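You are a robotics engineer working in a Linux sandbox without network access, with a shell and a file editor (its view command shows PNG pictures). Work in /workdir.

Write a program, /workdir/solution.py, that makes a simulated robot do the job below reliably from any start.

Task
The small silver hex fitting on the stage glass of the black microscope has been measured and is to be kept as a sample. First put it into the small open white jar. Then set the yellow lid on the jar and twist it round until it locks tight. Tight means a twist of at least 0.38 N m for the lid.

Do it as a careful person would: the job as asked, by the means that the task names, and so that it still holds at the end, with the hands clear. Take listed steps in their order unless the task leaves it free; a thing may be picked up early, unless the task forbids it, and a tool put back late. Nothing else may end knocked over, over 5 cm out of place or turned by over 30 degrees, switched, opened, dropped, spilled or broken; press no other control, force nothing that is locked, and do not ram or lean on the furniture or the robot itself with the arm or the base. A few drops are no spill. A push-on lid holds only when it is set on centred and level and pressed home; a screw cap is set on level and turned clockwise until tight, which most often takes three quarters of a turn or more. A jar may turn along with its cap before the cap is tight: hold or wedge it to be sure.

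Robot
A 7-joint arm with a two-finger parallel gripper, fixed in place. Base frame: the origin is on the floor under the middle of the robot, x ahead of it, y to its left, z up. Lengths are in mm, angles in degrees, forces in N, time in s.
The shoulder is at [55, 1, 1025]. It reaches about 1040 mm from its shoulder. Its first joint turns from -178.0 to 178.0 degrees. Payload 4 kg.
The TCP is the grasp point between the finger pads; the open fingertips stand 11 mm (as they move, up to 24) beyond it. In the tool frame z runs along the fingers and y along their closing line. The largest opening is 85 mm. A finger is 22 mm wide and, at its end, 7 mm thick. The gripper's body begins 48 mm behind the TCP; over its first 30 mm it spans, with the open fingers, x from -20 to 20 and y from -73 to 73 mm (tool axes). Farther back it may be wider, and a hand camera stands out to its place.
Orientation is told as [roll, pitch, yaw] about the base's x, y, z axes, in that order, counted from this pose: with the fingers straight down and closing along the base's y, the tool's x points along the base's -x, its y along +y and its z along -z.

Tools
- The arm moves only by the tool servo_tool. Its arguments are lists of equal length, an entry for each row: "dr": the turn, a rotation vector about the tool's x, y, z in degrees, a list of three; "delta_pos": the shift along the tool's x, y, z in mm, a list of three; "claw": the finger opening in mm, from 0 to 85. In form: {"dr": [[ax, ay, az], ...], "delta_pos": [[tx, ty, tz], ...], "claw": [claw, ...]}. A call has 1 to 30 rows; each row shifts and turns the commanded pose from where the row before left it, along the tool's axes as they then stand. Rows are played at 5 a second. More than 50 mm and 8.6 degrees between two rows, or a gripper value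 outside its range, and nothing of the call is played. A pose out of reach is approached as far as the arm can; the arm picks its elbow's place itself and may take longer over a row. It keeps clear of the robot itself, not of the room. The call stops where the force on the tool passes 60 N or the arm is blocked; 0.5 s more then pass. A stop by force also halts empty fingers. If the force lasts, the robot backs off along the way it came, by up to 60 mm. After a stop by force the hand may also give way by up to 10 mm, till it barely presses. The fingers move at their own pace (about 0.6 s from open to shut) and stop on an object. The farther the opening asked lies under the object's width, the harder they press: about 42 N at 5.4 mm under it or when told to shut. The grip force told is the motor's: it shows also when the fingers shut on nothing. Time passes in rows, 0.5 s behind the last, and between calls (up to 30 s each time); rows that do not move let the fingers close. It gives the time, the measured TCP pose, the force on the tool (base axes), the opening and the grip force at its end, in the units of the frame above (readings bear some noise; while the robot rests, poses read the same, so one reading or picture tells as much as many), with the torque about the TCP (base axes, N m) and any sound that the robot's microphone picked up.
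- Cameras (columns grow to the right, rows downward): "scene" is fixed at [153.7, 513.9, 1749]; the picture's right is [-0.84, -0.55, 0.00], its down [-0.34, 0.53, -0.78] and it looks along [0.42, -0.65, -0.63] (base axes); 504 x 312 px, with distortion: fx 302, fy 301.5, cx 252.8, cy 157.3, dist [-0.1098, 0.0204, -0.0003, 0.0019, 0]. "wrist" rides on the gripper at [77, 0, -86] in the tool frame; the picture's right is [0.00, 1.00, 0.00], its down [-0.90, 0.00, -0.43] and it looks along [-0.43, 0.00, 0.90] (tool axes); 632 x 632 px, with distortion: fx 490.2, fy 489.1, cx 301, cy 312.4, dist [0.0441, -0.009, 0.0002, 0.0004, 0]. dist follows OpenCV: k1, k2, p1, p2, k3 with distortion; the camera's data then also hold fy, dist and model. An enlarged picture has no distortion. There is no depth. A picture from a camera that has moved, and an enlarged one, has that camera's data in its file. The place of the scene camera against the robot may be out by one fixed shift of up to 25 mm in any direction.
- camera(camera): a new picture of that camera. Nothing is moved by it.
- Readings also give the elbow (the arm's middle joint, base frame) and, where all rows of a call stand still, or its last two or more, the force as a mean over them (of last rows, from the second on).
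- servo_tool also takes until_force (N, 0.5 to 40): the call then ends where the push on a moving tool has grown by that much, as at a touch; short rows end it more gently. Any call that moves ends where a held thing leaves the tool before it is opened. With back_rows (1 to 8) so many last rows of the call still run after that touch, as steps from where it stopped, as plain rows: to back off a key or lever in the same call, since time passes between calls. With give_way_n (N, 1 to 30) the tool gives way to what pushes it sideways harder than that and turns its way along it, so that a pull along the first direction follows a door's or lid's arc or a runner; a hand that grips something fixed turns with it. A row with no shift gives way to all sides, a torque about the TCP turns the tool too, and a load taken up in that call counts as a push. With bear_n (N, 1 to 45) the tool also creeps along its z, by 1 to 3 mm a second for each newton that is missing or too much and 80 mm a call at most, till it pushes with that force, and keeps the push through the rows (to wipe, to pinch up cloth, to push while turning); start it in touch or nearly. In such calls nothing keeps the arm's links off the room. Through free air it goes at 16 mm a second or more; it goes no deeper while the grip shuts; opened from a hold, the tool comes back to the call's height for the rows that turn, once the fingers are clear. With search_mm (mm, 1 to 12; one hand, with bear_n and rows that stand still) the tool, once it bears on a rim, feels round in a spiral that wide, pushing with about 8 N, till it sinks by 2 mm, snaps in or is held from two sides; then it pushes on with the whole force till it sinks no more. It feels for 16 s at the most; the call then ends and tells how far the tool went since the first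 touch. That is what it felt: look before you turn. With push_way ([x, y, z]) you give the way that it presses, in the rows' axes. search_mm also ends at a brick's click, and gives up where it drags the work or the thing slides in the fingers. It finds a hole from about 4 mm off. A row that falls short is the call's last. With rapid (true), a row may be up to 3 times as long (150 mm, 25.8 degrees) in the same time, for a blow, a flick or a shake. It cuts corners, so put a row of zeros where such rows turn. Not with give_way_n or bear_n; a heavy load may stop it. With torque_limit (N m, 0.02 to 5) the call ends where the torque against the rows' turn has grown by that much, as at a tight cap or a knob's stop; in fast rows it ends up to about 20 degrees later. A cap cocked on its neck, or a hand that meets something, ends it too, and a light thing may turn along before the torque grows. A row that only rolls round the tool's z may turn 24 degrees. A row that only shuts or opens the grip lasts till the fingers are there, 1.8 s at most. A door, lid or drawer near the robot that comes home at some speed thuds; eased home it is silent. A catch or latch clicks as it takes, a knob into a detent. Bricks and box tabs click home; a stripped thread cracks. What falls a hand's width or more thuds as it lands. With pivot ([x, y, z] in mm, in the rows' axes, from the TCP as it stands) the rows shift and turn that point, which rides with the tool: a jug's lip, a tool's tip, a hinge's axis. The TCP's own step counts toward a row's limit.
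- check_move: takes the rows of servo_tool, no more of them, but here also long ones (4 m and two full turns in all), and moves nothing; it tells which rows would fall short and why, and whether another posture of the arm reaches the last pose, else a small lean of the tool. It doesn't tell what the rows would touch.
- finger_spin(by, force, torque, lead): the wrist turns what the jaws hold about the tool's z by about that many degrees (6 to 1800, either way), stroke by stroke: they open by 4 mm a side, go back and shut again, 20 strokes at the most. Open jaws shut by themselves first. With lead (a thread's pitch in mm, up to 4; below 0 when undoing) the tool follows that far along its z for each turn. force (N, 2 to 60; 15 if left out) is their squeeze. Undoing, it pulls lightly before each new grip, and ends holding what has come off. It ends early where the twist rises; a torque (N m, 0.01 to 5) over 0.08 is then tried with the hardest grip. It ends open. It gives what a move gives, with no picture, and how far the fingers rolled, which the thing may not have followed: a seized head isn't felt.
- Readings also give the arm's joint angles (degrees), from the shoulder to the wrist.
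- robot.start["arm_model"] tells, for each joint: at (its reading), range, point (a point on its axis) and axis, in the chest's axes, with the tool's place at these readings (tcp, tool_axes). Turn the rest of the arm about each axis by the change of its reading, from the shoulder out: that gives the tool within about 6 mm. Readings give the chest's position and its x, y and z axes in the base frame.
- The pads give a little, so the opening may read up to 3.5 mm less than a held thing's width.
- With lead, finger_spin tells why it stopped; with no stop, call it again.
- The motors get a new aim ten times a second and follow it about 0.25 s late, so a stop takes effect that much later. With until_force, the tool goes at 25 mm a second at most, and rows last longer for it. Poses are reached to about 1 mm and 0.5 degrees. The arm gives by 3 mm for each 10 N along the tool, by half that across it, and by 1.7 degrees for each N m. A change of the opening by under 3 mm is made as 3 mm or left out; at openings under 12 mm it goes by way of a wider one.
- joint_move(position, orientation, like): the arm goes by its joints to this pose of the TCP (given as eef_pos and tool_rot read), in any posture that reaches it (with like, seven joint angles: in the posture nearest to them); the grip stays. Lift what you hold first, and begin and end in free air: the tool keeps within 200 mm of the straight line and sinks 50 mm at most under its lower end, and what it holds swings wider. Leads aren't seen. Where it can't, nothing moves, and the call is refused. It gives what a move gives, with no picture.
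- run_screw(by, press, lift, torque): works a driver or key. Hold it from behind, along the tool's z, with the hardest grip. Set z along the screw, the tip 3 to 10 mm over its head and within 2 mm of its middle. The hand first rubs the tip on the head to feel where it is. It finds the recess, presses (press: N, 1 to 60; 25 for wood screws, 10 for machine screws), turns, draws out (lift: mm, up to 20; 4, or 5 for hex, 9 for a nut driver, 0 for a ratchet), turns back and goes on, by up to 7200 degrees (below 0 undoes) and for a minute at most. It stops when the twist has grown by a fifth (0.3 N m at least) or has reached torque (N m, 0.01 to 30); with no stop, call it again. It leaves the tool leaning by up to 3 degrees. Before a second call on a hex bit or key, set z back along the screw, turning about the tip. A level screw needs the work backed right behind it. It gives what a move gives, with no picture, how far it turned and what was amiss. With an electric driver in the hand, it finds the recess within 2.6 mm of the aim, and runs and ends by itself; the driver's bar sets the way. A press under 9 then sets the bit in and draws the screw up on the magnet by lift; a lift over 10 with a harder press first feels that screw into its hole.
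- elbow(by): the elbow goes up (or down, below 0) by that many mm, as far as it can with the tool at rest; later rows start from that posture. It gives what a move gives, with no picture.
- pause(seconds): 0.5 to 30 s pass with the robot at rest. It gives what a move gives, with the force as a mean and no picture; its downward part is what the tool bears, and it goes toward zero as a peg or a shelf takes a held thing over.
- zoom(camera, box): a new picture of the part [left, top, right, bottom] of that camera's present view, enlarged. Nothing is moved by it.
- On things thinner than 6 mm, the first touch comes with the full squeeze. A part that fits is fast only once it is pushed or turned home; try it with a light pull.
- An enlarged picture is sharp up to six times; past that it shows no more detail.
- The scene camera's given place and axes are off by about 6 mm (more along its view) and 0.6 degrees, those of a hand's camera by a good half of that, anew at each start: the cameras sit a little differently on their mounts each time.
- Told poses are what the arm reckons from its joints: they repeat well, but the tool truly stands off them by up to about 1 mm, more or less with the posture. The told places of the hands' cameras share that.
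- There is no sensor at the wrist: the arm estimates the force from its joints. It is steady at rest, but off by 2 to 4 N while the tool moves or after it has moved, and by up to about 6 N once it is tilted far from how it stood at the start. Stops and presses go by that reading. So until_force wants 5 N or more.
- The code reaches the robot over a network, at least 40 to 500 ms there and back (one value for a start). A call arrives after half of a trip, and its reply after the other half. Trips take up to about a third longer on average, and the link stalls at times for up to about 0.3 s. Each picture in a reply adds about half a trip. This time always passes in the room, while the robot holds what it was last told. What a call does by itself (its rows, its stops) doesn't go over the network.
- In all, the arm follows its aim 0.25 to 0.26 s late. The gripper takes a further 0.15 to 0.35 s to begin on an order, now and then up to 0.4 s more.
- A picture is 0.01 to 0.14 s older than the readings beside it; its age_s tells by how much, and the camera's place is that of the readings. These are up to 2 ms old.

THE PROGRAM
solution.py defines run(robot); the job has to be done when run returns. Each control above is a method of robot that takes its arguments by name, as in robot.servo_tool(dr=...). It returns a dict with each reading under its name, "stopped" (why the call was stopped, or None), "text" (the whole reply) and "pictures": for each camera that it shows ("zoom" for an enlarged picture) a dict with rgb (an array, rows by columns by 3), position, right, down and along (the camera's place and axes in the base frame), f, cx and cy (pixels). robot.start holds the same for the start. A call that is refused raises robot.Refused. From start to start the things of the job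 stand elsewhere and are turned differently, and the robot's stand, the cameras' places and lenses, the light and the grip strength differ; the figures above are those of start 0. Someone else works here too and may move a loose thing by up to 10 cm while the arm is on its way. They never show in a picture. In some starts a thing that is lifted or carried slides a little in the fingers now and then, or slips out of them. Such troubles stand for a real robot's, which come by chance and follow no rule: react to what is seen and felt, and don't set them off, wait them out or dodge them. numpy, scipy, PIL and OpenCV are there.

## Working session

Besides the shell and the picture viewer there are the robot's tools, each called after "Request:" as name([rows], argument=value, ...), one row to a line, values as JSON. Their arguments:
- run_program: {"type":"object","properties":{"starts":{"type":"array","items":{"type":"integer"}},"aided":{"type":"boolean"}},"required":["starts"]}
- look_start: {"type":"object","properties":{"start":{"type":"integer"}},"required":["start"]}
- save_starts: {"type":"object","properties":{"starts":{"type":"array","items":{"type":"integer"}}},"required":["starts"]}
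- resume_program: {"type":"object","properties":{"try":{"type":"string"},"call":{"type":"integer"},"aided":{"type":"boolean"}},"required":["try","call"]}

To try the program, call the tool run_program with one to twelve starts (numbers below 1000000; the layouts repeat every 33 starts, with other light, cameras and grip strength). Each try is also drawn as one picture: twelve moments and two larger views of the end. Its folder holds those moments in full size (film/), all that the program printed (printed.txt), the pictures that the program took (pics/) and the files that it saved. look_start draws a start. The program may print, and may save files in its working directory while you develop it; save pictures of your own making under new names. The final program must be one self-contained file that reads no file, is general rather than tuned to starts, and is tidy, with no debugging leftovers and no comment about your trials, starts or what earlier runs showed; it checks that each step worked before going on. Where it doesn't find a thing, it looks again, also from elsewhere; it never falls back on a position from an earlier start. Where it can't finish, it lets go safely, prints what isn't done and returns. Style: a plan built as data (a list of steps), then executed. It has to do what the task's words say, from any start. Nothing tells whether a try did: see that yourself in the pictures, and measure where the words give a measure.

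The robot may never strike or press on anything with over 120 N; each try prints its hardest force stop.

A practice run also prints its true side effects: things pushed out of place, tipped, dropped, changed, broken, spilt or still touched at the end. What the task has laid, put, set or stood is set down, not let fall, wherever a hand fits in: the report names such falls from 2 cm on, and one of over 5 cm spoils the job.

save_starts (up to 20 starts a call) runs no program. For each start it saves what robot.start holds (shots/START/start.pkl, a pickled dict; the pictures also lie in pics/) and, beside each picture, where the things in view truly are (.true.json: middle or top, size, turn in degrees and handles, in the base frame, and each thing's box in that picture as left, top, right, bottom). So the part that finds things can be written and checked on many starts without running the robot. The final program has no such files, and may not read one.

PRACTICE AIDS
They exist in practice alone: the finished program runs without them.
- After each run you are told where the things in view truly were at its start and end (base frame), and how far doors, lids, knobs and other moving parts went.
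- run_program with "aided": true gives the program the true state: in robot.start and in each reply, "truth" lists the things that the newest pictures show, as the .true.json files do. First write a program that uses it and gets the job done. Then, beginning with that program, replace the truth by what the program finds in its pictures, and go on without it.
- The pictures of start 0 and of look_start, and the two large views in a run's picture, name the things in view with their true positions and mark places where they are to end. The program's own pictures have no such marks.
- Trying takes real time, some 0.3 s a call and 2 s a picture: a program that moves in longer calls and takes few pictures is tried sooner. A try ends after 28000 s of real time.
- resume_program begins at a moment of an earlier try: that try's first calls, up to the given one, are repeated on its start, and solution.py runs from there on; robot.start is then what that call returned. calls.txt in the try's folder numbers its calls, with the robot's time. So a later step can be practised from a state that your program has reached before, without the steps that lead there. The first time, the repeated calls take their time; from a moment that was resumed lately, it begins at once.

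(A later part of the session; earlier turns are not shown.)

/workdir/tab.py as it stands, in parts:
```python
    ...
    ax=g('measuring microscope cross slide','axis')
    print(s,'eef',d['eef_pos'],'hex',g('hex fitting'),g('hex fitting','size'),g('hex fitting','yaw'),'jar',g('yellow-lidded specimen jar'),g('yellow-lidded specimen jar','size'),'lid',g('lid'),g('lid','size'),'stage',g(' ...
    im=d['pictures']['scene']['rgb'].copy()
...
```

View /workdir/pics/mos0.png

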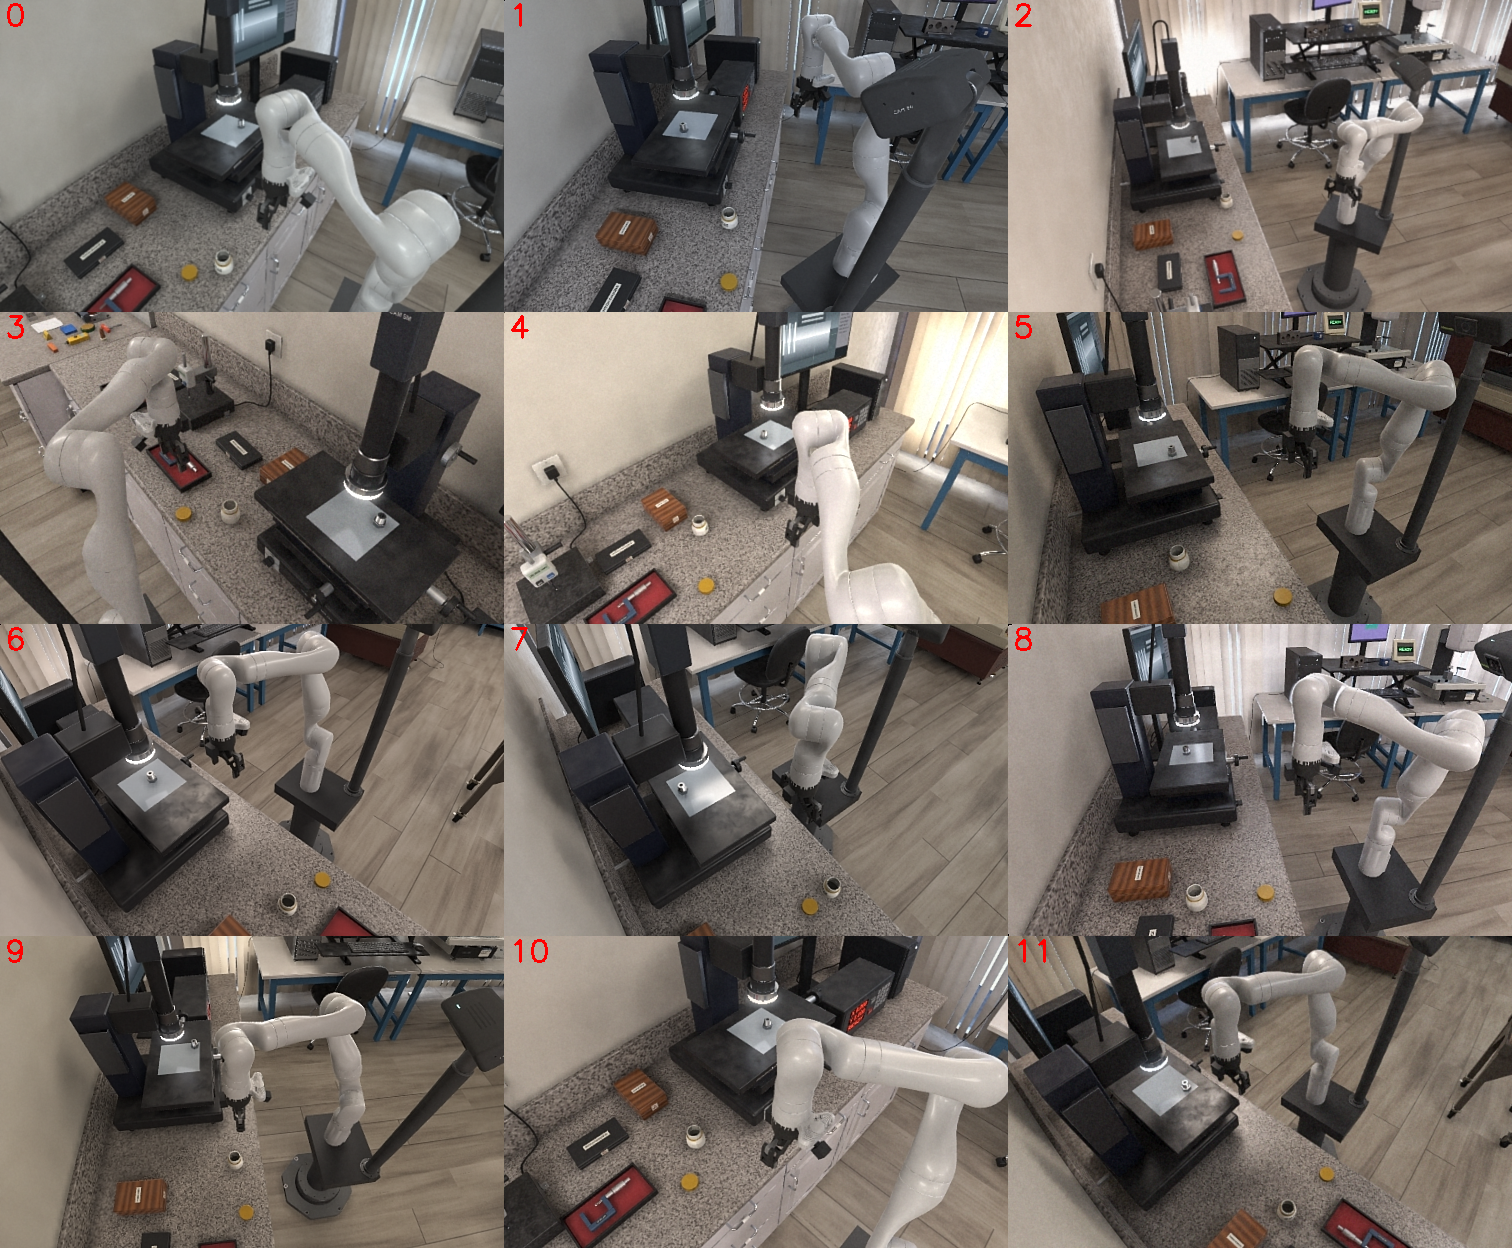

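View /workdir/pics/mos1.png

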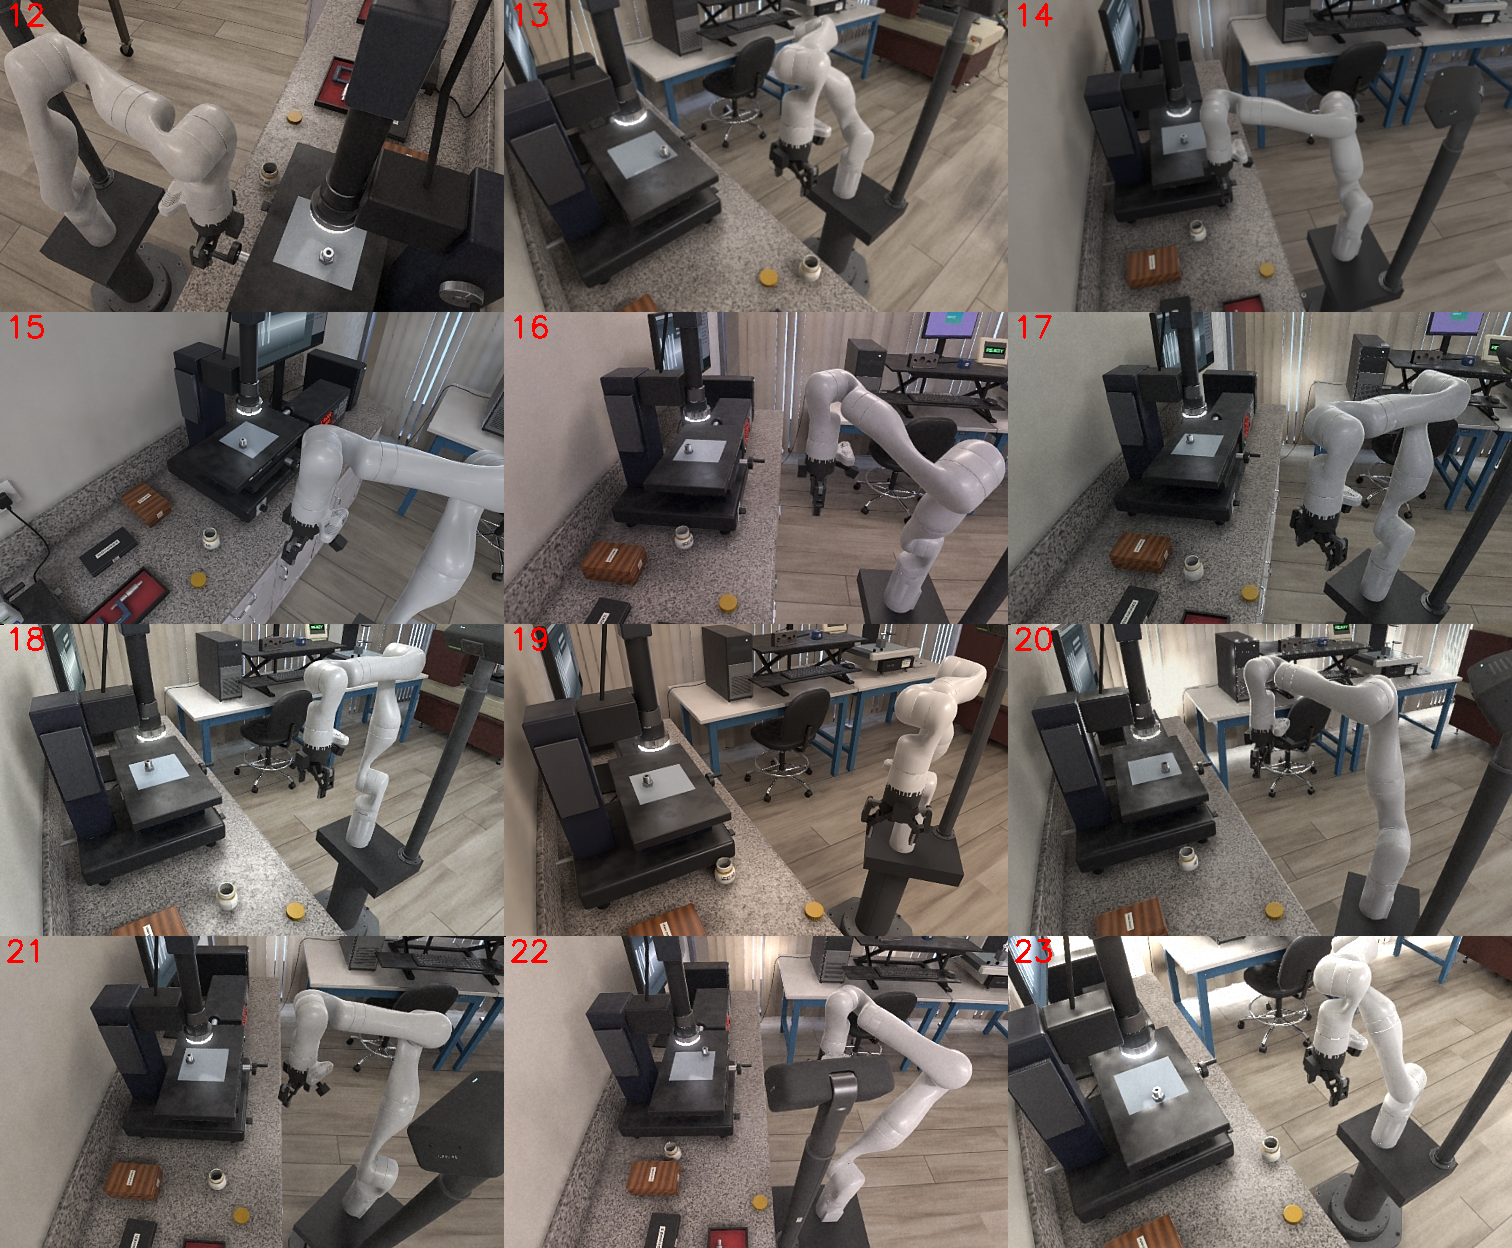

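View /workdir/pics/mos2.png

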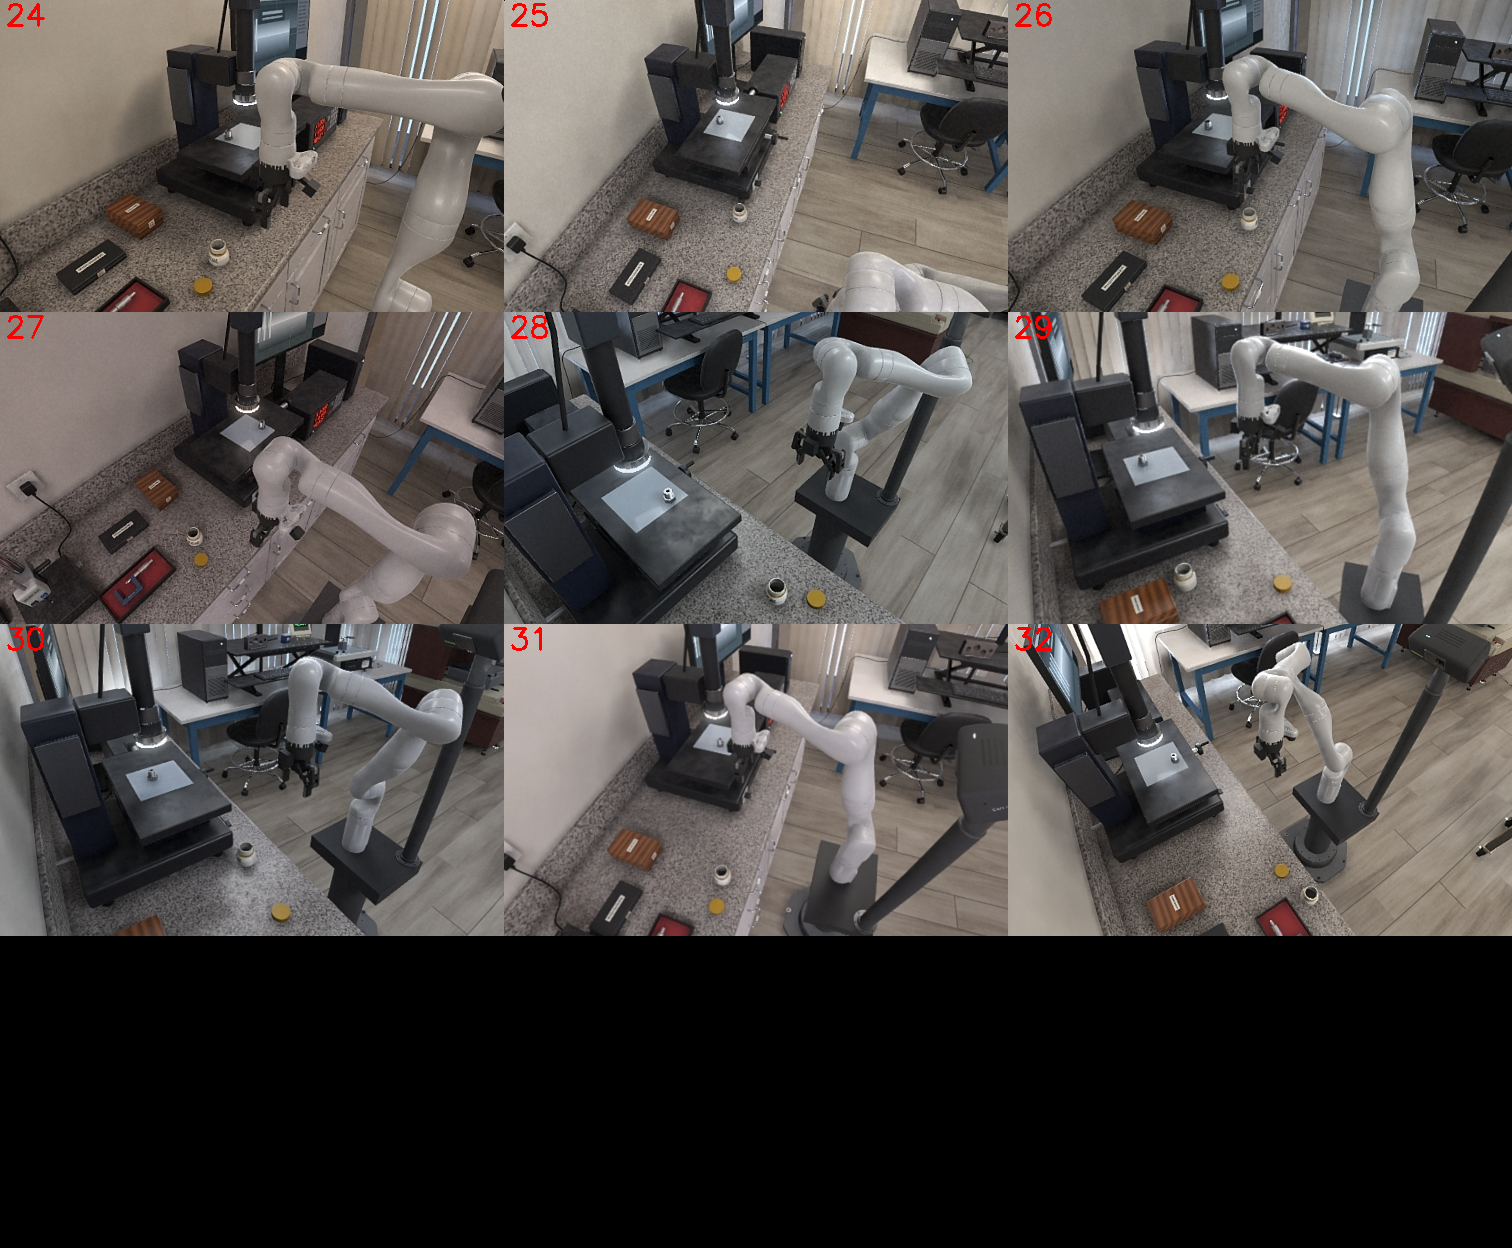

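```bash
cd /workdir; mkdir -p dev; cat > dev/base.py <<'E'
import numpy as np, cv2, pickle
from scipy.spatial.transform import Rotation as Rot
R0=np.diag([-1.,1,-1])
def rot_of(rpy): return Rot.from_euler('xyz',rpy,degrees=True).as_matrix()@R0
def rpy_of(R): return Rot.from_matrix(R@R0).as_euler('xyz',degrees=True)
def unit(v): v=np.asarray(v,float); return v/np.linalg.norm(v)
def project(pic,P):
    P=np.asarray(P,float); d=P-pic['position']
    z=d@pic['along']; x=d@pic['right']/z; y=d@pic['down']/z
    k=pic.get('dist')
    if k is not None:
        r2=x*x+y*y; g=1+k[0]*r2+k[1]*r2**2+k[4]*r2**3
        x,y=x*g+2*k[2]*x*y+k[3]*(r2+2*x*x), y*g+k[2]*(r2+2*y*y)+2*k[3]*x*y
    return np.stack([pic['cx']+pic['f']*x,pic['cy']+pic.get('fy',pic['f'])*y],-1)
def rays(pic,uv):
    uv=np.asarray(uv,float); K=np.array([[pic['f'],0,pic['cx']],[0,pic.get('fy',pic['f']),pic['cy']],[0,0,1]])
    k=pic.get('dist'); k=np.zeros(5) if k is None else np.asarray(k,float)
    n=cv2.undistortPoints(uv.reshape(-1,1,2),K,k).reshape(uv.shape)
    return n[...,:1]*pic['right']+n[...,1:]*pic['down']+pic['along']
def on_plane(pic,uv,z):
    r=rays(pic,uv); return pic['position']+r*((z-pic['position'][2])/r[...,2:])
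def rows_to(p,R,p1,R1,step=40,ang=7.5):
    rv=Rot.from_matrix(R.T@R1).as_rotvec()
    n=int(max(1,np.ceil(np.linalg.norm(p1-p)/step),np.ceil(np.degrees(np.linalg.norm(rv))/ang)))
    dr=[];dp=[]
    for i in range(n):
        Ri=R@Rot.from_rotvec(rv*i/n).as_matrix()
        dp.append((Ri.T@(p1-p)/n).tolist()); dr.append(np.degrees(rv/n).tolist())
    return dr,dp
def truth(r,name):
    for t in r.get('truth',[]):
        if t['name']==name: return t
def frame(z,xhint):
    z=unit(z); x=unit(np.asarray(xhint,float)-z*np.dot(xhint,z)); return np.column_stack([x,np.cross(z,x),z])
class Arm:
    def __init__(s,robot):
        s.robot=robot; s.last=robot.start; s.claw=85; s.n=0
    @property
    def p(s): return np.array(s.last['eef_pos'])
    @property
    def R(s): return rot_of(s.last['tool_rot'])
    def note(s,r):
        s.last=r; print(r['text'].replace('\n',' | ')); return r
    def go(s,p1,R1=None,step=40,ang=7.5,**kw):
        R1=s.R if R1 is None else R1
        dr,dp=rows_to(s.p,s.R,np.asarray(p1,float),R1,step,ang)
        for i in range(0,len(dr),30):
            r=s.note(s.robot.servo_tool(dr=dr[i:i+30],delta_pos=dp[i:i+30],claw=[s.claw]*len(dr[i:i+30]),**kw))
            if r['stopped']: break
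        return r
    def grip(s,c,n=1):
        s.claw=c; return s.note(s.robot.servo_tool(dr=[[0,0,0]]*n,delta_pos=[[0,0,0]]*n,claw=[c]*n))
    def keep(s,pic,name):
        pickle.dump(pic,open(name+'.pkl','wb')); return pic
    def look(s,name,cam='wrist'):
        return s.keep(s.robot.camera(camera=cam)['pictures'][cam],name)
    def zoom(s,name,cam,box):
        return s.keep(s.robot.zoom(camera=cam,box=[int(b) for b in box])['pictures']['zoom'],name)
E
cat > dev/e1.py <<'E'
def run(robot):
    a=Arm(robot); st=robot.start
    print(st['truth'])
    sc=st['pictures']['scene']
    h=np.array(truth(st,'hex fitting')['centre']); j=np.array(truth(st,'yellow-lidded specimen jar')['centre'])
    u,v=project(sc,h)
    z=a.zoom('z1','scene',[u-42,v-36,u+42,v+16]); print({k:(v if k!='rgb' else v.shape) for k,v in z.items()})
    u,v=project(sc,h)
    z=a.zoom('z2','scene',[u-100,v-90,u+100,v+60]); print({k:(v if k!='rgb' else v.shape) for k,v in z.items()})
    u,v=project(sc,j)
    a.zoom('z3','scene',[u-42,v-26,u+42,v+26])
    r=a.go(a.p+[0,0,50]); print(r.keys(), r['pictures'].keys())
    print(robot.check_move(dr=[[0,0,170]],delta_pos=[[0,0,0]],claw=[85]))
    print(robot.check_move(dr=[[0,0,-170]],delta_pos=[[0,0,0]],claw=[85]))
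E
cat dev/base.py dev/e1.py > solution.py
```

```text
(no output)
```

Request:
run_program(starts=[0], aided=true)

```text
start 0: the program ran to its end; ended at 1 s after 6 calls; force stops 0; side effects: none; picture: runs/004_start0/film.png
truly, at the start (base frame, mm): hex fitting middle [668.0, -235.0, 1155.0], turned 179.0 degrees; yellow-lidded specimen jar middle [479.0, 144.0, 943.0], turned 160.0 degrees; measuring microscope lamp dial middle [541.0, -90.0, 978.0], turned to 180.0 degrees (shut 0.0, open 180.0); lid middle [550.0, 220.0, 921.0], turned -90.0 degrees; measuring microscope stage middle [690.0, -201.0, 1114.0], slid to 0.0 (shut -20.0, open 20.0); measuring microscope cross slide middle [689.0, -200.0, 1062.0], slid to 0.0 (shut -20.0, open 20.0)
truly, at the end (base frame, mm): hex fitting middle [668.0, -235.0, 1155.0], turned 179.0 degrees; yellow-lidded specimen jar middle [479.0, 144.0, 943.0], turned 160.0 degrees; measuring microscope lamp dial middle [541.0, -90.0, 978.0], turned to 180.0 degrees (shut 0.0, open 180.0); lid middle [550.0, 220.0, 921.0], turned -90.0 degrees; measuring microscope stage middle [690.0, -201.0, 1114.0], slid to 0.0 (shut -20.0, open 20.0); measuring microscope cross slide middle [689.0, -200.0, 1062.0], slid to 0.0 (shut -20.0, open 20.0)
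truly, parts that move: measuring microscope lamp dial turns from 0 (shut) to 180 (open) degrees: 180 at the start, 180 to 180 on the way, 180 at the end; measuring microscope stage slides from -20 (shut) to 20 (open) mm: 0 at the start, 0 to 0 on the way, 0 at the end; measuring microscope cross slide slides from -20 (shut) to 20 (open) mm: 0 at the start, 0 to 0 on the way, 0 at the end
', 'pictures']) dict_keys([])
{'stopped': None, 'text': 'would fall short: row 1 (row 1: joint 6, 7 at its end (1 is at the shoulder); short by 1.0 mm and 127.0 degrees; another posture of the arm reaches the last pose)', 'would fall short': 'row 1 (row 1: joint 6, 7 at its end (1 is at the shoulder); short by 1.0 mm and 127.0 degrees; another posture of the arm reaches the last pose)', 'truth': [{'name': 'hex fitting', 'centre': [668.0, -235.0, 1155.0], 'size': [30.0, 26.0, 30.0], 'yaw': 179.0, 'tilt': 0, 'foot_top_z': [1140.0, 1170.0]}, {'name': 'yellow-lidded specimen jar', 'centre': [479.0, 144.0, 943.0], 'size': [56.0, 56.0, 58.0], 'yaw': 160.0, 'tilt': 0, 'foot_top_z': [914.0, 972.0]}, {'name': 'measuring microscope lamp dial', 'centre': [541.0, -90.0, 978.0], 'handles': [[534.0, -90.0, 978.0]], 'moves': 'turns', 'axis': [1.0, 0.0, 0.0], 'pivot': [550.0, -90.0, 978.0], 'now': 180.0, 'shut_open': [0.0, 180.0]}, {'name': 'lid', 'centre': [550.0, 220.0, 921.0], 'size': [47.0, 47.0, 15.0], 'yaw': -90.0, 'tilt': 0, 'foot_top_z': [914.0, 929.0]}, {'name': 'measuring microscope stage', 'centre': [690.0, -201.0, 1114.0], 'moves': 'slides', 'axis': [0.0, -1.0, 0.0], 'now': 0.0, 'shut_open': [-20.0, 20.0]}, {'name': 'measuring microscope cross slide', 'centre': [689.0, -200.0, 1062.0], 'moves': 'slides', 'axis': [1.0, 0.0, 0.0], 'now': 0.0, 'shut_open': [-20.0, 20.0]}], 'pictures': {}}
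{'stopped': None, 'text': 'every row is in reach', 'every row is in reach': '', 'truth': [{'name': 'hex fitting', 'centre': [668.0, -235.0, 1155.0], 'size': [30.0, 26.0, 30.0], 'yaw': 179.0, 'tilt': 0, 'foot_top_z': [1140.0, 1170.0]}, {'name': 'yellow-lidded specimen jar', 'centre': [479.0, 144.0, 943.0], 'size': [56.0, 56.0, 58.0], 'yaw': 160.0, 'tilt': 0, 'foot_top_z': [914.0, 972.0]}, {'name': 'measuring microscope lamp dial', 'centre': [541.0, -90.0, 978.0], 'handles': [[534.0, -90.0, 978.0]], 'moves': 'turns', 'axis': [1.0, 0.0, 0.0], 'pivot': [550.0, -90.0, 978.0], 'now': 180.0, 'shut_open': [0.0, 180.0]}, {'name': 'lid', 'centre': [550.0, 220.0, 921.0], 'size': [47.0, 47.0, 15.0], 'yaw': -90.0, 'tilt': 0, 'foot_top_z': [914.0, 929.0]}, {'name': 'measuring microscope stage', 'centre': [690.0, -201.0, 1114.0], 'moves': 'slides', 'axis': [0.0, -1.0, 0.0], 'now': 0.0, 'shut_open': [-20.0, 20.0]}, {'name': 'measuring microscope cross slide', 'centre': [689.0, -200.0, 1062.0], 'moves': 'slides', 'axis': [1.0, 0.0, 0.0], 'now': 0.0, 'shut_open': [-20.0, 20.0]}], 'pictures': {}}
```

```bash
cd /workdir; ls -R runs/004_start0; cut -c1-600 runs/004_start0/printed.txt | head; cat runs/004_start0/calls.txt
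```

```text
runs/004_start0:
calls.txt
film
film.png
pics
printed.txt
solution.py
z1.pkl
z2.pkl
z3.pkl

runs/004_start0/film:
00_0s.png
01_0s.png
02_0s.png
03_0s.png
04_0s.png
05_0s.png
06_1s.png
07_1s.png
08_1s.png
09_1s.png
10_1s.png
11_1s.png

runs/004_start0/pics:
000_scene.json
000_scene.png
000_wrist.json
000_wrist.png
001_zoom.json
001_zoom.png
002_zoom.json
002_zoom.png
003_zoom.json
003_zoom.png
[{'name': 'hex fitting', 'centre': [668.0, -235.0, 1155.0], 'size': [30.0, 26.0, 30.0], 'yaw': 179.0, 'tilt': 0, 'foot_top_z': [1140.0, 1170.0]}, {'name': 'yellow-lidded specimen jar', 'centre': [479.0, 144.0, 943.0], 'size': [56.0, 56.0, 58.0], 'yaw': 160.0, 'tilt': 0, 'foot_top_z': [914.0, 972.0]}, {'name': 'measuring microscope lamp dial', 'centre': [541.0, -90.0, 978.0], 'handles': [[534.0, -90.0, 978.0]], 'moves': 'turns', 'axis': [1.0, 0.0, 0.0], 'pivot': [550.0, -90.0, 978.0], 'now': 180.0, 'shut_open': [0.0, 180.0]}, {'name': 'lid', 'centre': [550.0, 220.0, 921.0], 'size': [47.0, 47.0,
{'position': array([ 153.7,  513.9, 1749. ]), 'right': array([-0.8377, -0.5462,  0.    ]), 'down': array([-0.3431,  0.5262, -0.7781]), 'along': array([ 0.4249, -0.6518, -0.6282]), 'f': 1793.3, 'cx': 293.3, 'cy': 397.4, 'age_s': 0.014, 'rgb': (313, 504, 3)}
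{'position': array([ 153.7,  513.9, 1749. ]), 'right': array([-0.8377, -0.5462,  0.    ]), 'down': array([-0.3431,  0.5262, -0.7781]), 'along': array([ 0.4249, -0.6518, -0.6282]), 'f': 610.0, 'cx': 267.1, 'cy': 251.4, 'age_s': 0.037, 'rgb': (313, 504, 3)}
t: 1.3 | eef_pos: [370.4, 44.2, 1179.7] | tool_rot: [0.0, -0.2, 0.1] | wrist_force: [1.1, -0.2, 0.8] | ft_torque: [0.02, 0.12, -0.03] | finger_gap: 85.1 | finger_force: 0.0 | joint angles: [-104.1, -23.4, -73.5, 80.4, -23.3, 105.2, -154.4] | elbow: [93.2, 170.1, 1408.9] | joints allow a turn about the tool's z of: [40.0, -350.0] | chest position: [-0.0, 0.0, 1024.8] | chest axes: [[1.0, 0.0, 0.0], [0.0, 1.0, 0.0], [0.0, 0.0, 1.0]]
dict_keys(['stopped', 'text', 't', 'eef_pos', 'tool_rot', 'wrist_force', 'ft_torque', 'finger_gap', 'finger_force', 'joint angles', 'elbow', "joints allow a turn about the tool's z of", 'chest position', 'chest axes', 'truth', 'pictures']) dict_keys([])
{'stopped': None, 'text': 'would fall short: row 1 (row 1: joint 6, 7 at its end (1 is at the shoulder); short by 1.0 mm and 127.0 degrees; another posture of the arm reaches the last pose)', 'would fall short': 'row 1 (row 1: joint 6, 7 at its end (1 is at the shoulder); short by 1.0 mm and 127.0 degrees; another posture of the arm reaches the last pose)', 'truth': [{'name': 'hex fitting', 'centre': [668.0, -235.0, 1155.0], 'size': [30.0, 26.0, 30.0], 'yaw': 179.0, 'tilt': 0, 'foot_top_z': [1140.0, 1170.0]}, {'name': 'yellow-lidded specimen jar', 'centre': [479.0, 144.0, 943.0], 'size': [56.0
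{'stopped': None, 'text': 'every row is in reach', 'every row is in reach': '', 'truth': [{'name': 'hex fitting', 'centre': [668.0, -235.0, 1155.0], 'size': [30.0, 26.0, 30.0], 'yaw': 179.0, 'tilt': 0, 'foot_top_z': [1140.0, 1170.0]}, {'name': 'yellow-lidded specimen jar', 'centre': [479.0, 144.0, 943.0], 'size': [56.0, 56.0, 58.0], 'yaw': 160.0, 'tilt': 0, 'foot_top_z': [914.0, 972.0]}, {'name': 'measuring microscope lamp dial', 'centre': [541.0, -90.0, 978.0], 'handles': [[534.0, -90.0, 978.0]], 'moves': 'turns', 'axis': [1.0, 0.0, 0.0], 'pivot': [550.0, -90.0, 978.0], 'now': 180.0, 'shut_op
1 0.1 s zoom
2 0.2 s zoom
3 0.3 s zoom
4 1.3 s servo_tool
5 1.3 s check_move
6 1.4 s check_move
```

View /workdir/runs/004_start0/pics/001_zoom.png

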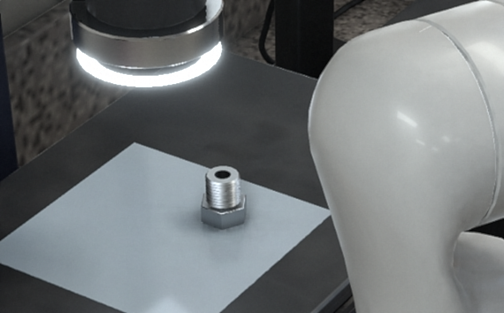

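View /workdir/runs/004_start0/pics/003_zoom.png

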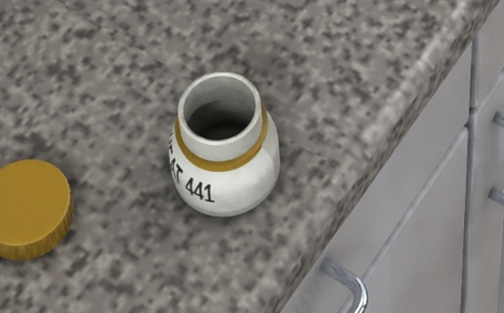

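View /workdir/runs/004_start0/film.png

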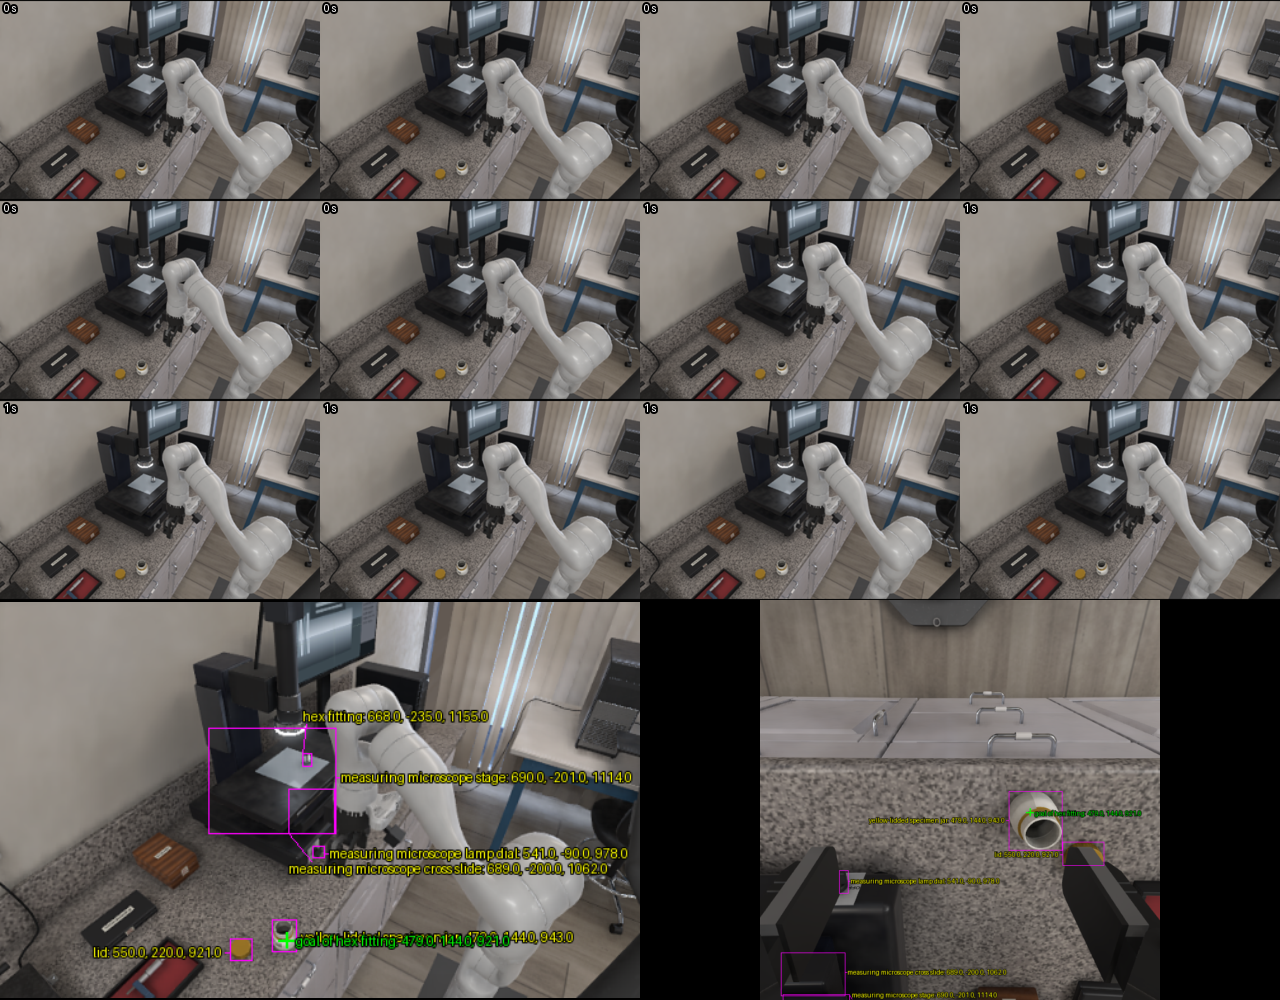

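```bash
cd /workdir; cat >> dev/base.py <<'E'
def tool(heading,tilt):
    h,t=np.radians([heading,tilt]); f=np.array([np.cos(h),np.sin(h),0]); up=np.array([0,0,1.])
    return frame(f*np.sin(t)-up*np.cos(t), f*np.cos(t)+up*np.sin(t))
E
cat > dev/e2.py <<'E'
def run(robot):
    a=Arm(robot); st=robot.start
    S=np.array([690,-201,1140.])
    a.go([370,40,1250]); a.go(a.p,tool(90,0)); a.go(a.p,tool(0,0))
    a.go([480,-150,1270],tool(-10,75)); a.look('w1')
    a.go([500,-201,1200],tool(0,90)); a.look('w2'); a.look('s2','scene')
    a.go([540,-201,1230],tool(0,60)); a.look('w3')
    a.go([530,50,1230],tool(-45,75)); a.look('w4')
    a.go([620,120,1200],tool(-70,75)); a.look('w5')
    a.go([620,120,1100],tool(-60,50)); a.look('w6')
    a.go([560,140,1150],tool(0,25)); a.look('w7')
    a.go([479,144,1050],tool(0,0)); a.look('w8'); a.look('s8','scene')
    a.go([479,144,1000],tool(0,0)); a.look('w9')
E
cat dev/base.py dev/e2.py > solution.py
```

```text
(no output)
```

Request:
run_program(starts=[0])

```text
start 0: the program ran to its end; ended at 20 s after 23 calls; force stops 0; side effects: none; picture: runs/005_start0/film.png
truly, at the start (base frame, mm): hex fitting middle [668.0, -235.0, 1155.0], turned 179.0 degrees; yellow-lidded specimen jar middle [479.0, 144.0, 943.0], turned 160.0 degrees; measuring microscope lamp dial middle [541.0, -90.0, 978.0], turned to 180.0 degrees (shut 0.0, open 180.0); lid middle [550.0, 220.0, 921.0], turned -90.0 degrees; measuring microscope stage middle [690.0, -201.0, 1114.0], slid to 0.0 (shut -20.0, open 20.0); measuring microscope cross slide middle [689.0, -200.0, 1062.0], slid to 0.0 (shut -20.0, open 20.0)
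truly, at the end (base frame, mm): hex fitting middle [668.0, -235.0, 1155.0], turned 179.0 degrees; yellow-lidded specimen jar middle [479.0, 144.0, 943.0], turned 160.0 degrees; lid middle [550.0, 220.0, 921.0], turned -90.0 degrees; measuring microscope lamp dial middle [541.0, -90.0, 978.0], turned to 180.0 degrees (shut 0.0, open 180.0); third counter unit shallow drawer middle [630.0, 155.0, 766.0], slid to 0.0 (shut 0.0, open 394.0); micrometer case middle [650.0, 420.0, 926.0], turned -90.0 degrees; outside micrometer middle [650.0, 415.0, 935.0], turned -90.0 degrees; measuring microscope cross slide middle [689.0, -200.0, 1062.0], slid to 0.0 (shut -20.0, open 20.0); measuring microscope front feed screw middle [524.0, -263.0, 1062.0], turned to 0.0 degrees (shut -3600.0, open 3600.0); measuring microscope stage middle [690.0, -201.0, 1114.0], slid to 0.0 (shut -20.0, open 20.0); instrument case middle [900.0, 140.0, 944.0], turned -90.0 degrees; instrument case middle [850.0, 340.0, 927.0], turned -93.0 degrees
truly, parts that move: measuring microscope lamp dial turns from 0 (shut) to 180 (open) degrees: 180 at the start, 180 to 180 on the way, 180 at the end; measuring microscope stage slides from -20 (shut) to 20 (open) mm: 0 at the start, 0 to 0 on the way, 0 at the end; measuring microscope cross slide slides from -20 (shut) to 20 (open) mm: 0 at the start, 0 to 0 on the way, 0 at the end; measuring microscope front feed screw turns from -3600 (shut) to 3600 (open) degrees: 0 at the start, 0 to 0 on the way, 0 at the end; measuring microscope head slides from 0 (shut) to 40 (open) mm: 10 at the start, 10 to 10 on the way, 10 at the end; third counter unit shallow drawer slides from 0 (shut) to 394 (open) mm: 0 at the start, 0 to 0 on the way, 0 at the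 end
nger_gap: 85.1 | finger_force: 0.1 | joint angles: [-101.4, -15.4, -133.4, 101.8, 69.6, 69.6, -108.5] | elbow: [66.9, 117.3, 1428.8] | joints allow a turn about the tool's z of: [70.0, -280.0] | chest position: [-0.0, 0.0, 1024.8] | chest axes: [[1.0, 0.0, 0.0], [0.0, 1.0, 0.0], [0.0, 0.0, 1.0]]
t: 13.1 | eef_pos: [619.8, 120.0, 1199.9] | tool_rot: [0.5, 74.8, 110.6] | wrist_force: [1.7, -1.6, -0.3] | ft_torque: [-0.16, 0.39, -0.34] | finger_gap: 85.1 | finger_force: 0.1 | joint angles: [-125.3, -48.9, -138.9, 52.1, 44.9, 92.5, -93.2] | elbow: [231.0, 270.1, 1298.0] | joints allow a turn about the tool's z of: [120.0, -270.0] | chest position: [-0.0, 0.0, 1024.8] | chest axes: [[1.0, 0.0, 0.0], [0.0, 1.0, 0.0], [0.0, 0.0, 1.0]]
t: 14.6 | eef_pos: [619.7, 120.6, 1100.5] | tool_rot: [-0.4, 50.3, 119.8] | wrist_force: [2.4, -0.1, 0.4] | ft_torque: [-0.04, 0.46, -0.16] | finger_gap: 85.1 | finger_force: 0.0 | joint angles: [-129.6, -37.7, -148.1, 67.3, 32.2, 76.2, -92.1] | elbow: [212.9, 211.2, 1355.1] | joints allow a turn about the tool's z of: [140.0, -270.0] | chest position: [-0.0, 0.0, 1024.8] | chest axes: [[1.0, 0.0, 0.0], [0.0, 1.0, 0.0], [0.0, 0.0, 1.0]]
t: 17.1 | eef_pos: [560.6, 140.3, 1150.4] | tool_rot: [-0.2, 25.0, -180.0] | wrist_force: [-0.4, -0.9, -0.4] | ft_torque: [0.26, -0.05, -0.13] | finger_gap: 85.1 | finger_force: 0.0 | joint angles: [-143.2, -12.3, -154.4, 79.6, -0.2, 64.8, -12.7] | elbow: [122.9, 68.8, 1435.1] | joints allow a turn about the tool's z of: [210.0, -190.0] | chest position: [-0.0, 0.0, 1024.8] | chest axes: [[1.0, 0.0, 0.0], [0.0, 1.0, 0.0], [0.0, 0.0, 1.0]]
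t: 18.6 | eef_pos: [478.5, 143.3, 1050.2] | tool_rot: [0.2, 0.1, 179.8] | wrist_force: [0.9, -1.3, 1.4] | ft_torque: [0.09, 0.13, -0.02] | finger_gap: 85.1 | finger_force: 0.0 | joint angles: [-139.5, -21.6, -143.9, 82.3, -12.5, 80.1, -4.4] | elbow: [170.0, 116.1, 1414.9] | joints allow a turn about the tool's z of: [210.0, -190.0] | chest position: [-0.0, 0.0, 1024.8] | chest axes: [[1.0, 0.0, 0.0], [0.0, 1.0, 0.0], [0.0, 0.0, 1.0]]
t: 19.7 | eef_pos: [479.2, 144.5, 999.8] | tool_rot: [-0.2, -0.3, 179.8] | wrist_force: [0.6, -0.3, 1.4] | ft_torque: [-0.05, 0.08, -0.11] | finger_gap: 85.1 | finger_force: 0.2 | joint angles: [-140.8, -23.8, -145.6, 88.6, -14.1, 72.2, -2.9] | elbow: [183.0, 121.9, 1407.9] | joints allow a turn about the tool's z of: [210.0, -190.0] | chest position: [-0.0, 0.0, 1024.8] | chest axes: [[1.0, 0.0, 0.0], [0.0, 1.0, 0.0], [0.0, 0.0, 1.0]]
```

```bash
cd /workdir; cat > dev/mos.py <<'E'
import sys,cv2,numpy as np,pickle
def load(f):
    return pickle.load(open(f,'rb'))['rgb'][:,:,::-1].copy() if f.endswith('pkl') else cv2.imread(f)
def mosaic(ims,cols,w,out,labels=None):
    ims=[cv2.resize(i,(w,int(i.shape[0]*w/i.shape[1])),interpolation=cv2.INTER_AREA if i.shape[1]>w else cv2.INTER_CUBIC) for i in ims]
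    h=max(i.shape[0] for i in ims)
    ims=[cv2.copyMakeBorder(i,0,h-i.shape[0],0,0,0) for i in ims]
    if labels:
        for i,l in zip(ims,labels): cv2.putText(i,str(l),(3,14),0,.45,(0,0,255),1)
    while len(ims)%cols: ims.append(np.zeros_like(ims[0]))
    cv2.imwrite(out,np.vstack([np.hstack(ims[i:i+cols]) for i in range(0,len(ims),cols)]))
if __name__=='__main__':
    out,cols,w=sys.argv[1],int(sys.argv[2]),int(sys.argv[3])
    mosaic([load(f) for f in sys.argv[4:]],cols,w,out,[f.split('/')[-1] for f in sys.argv[4:]])
E
python3 dev/mos.py pics/m.png 3 632 runs/005_start0/w[1-6].pkl;python3 dev/mos.py pics/m2.png 3 632 runs/005_start0/w[7-9].pkl
```

```text
(no output)
```

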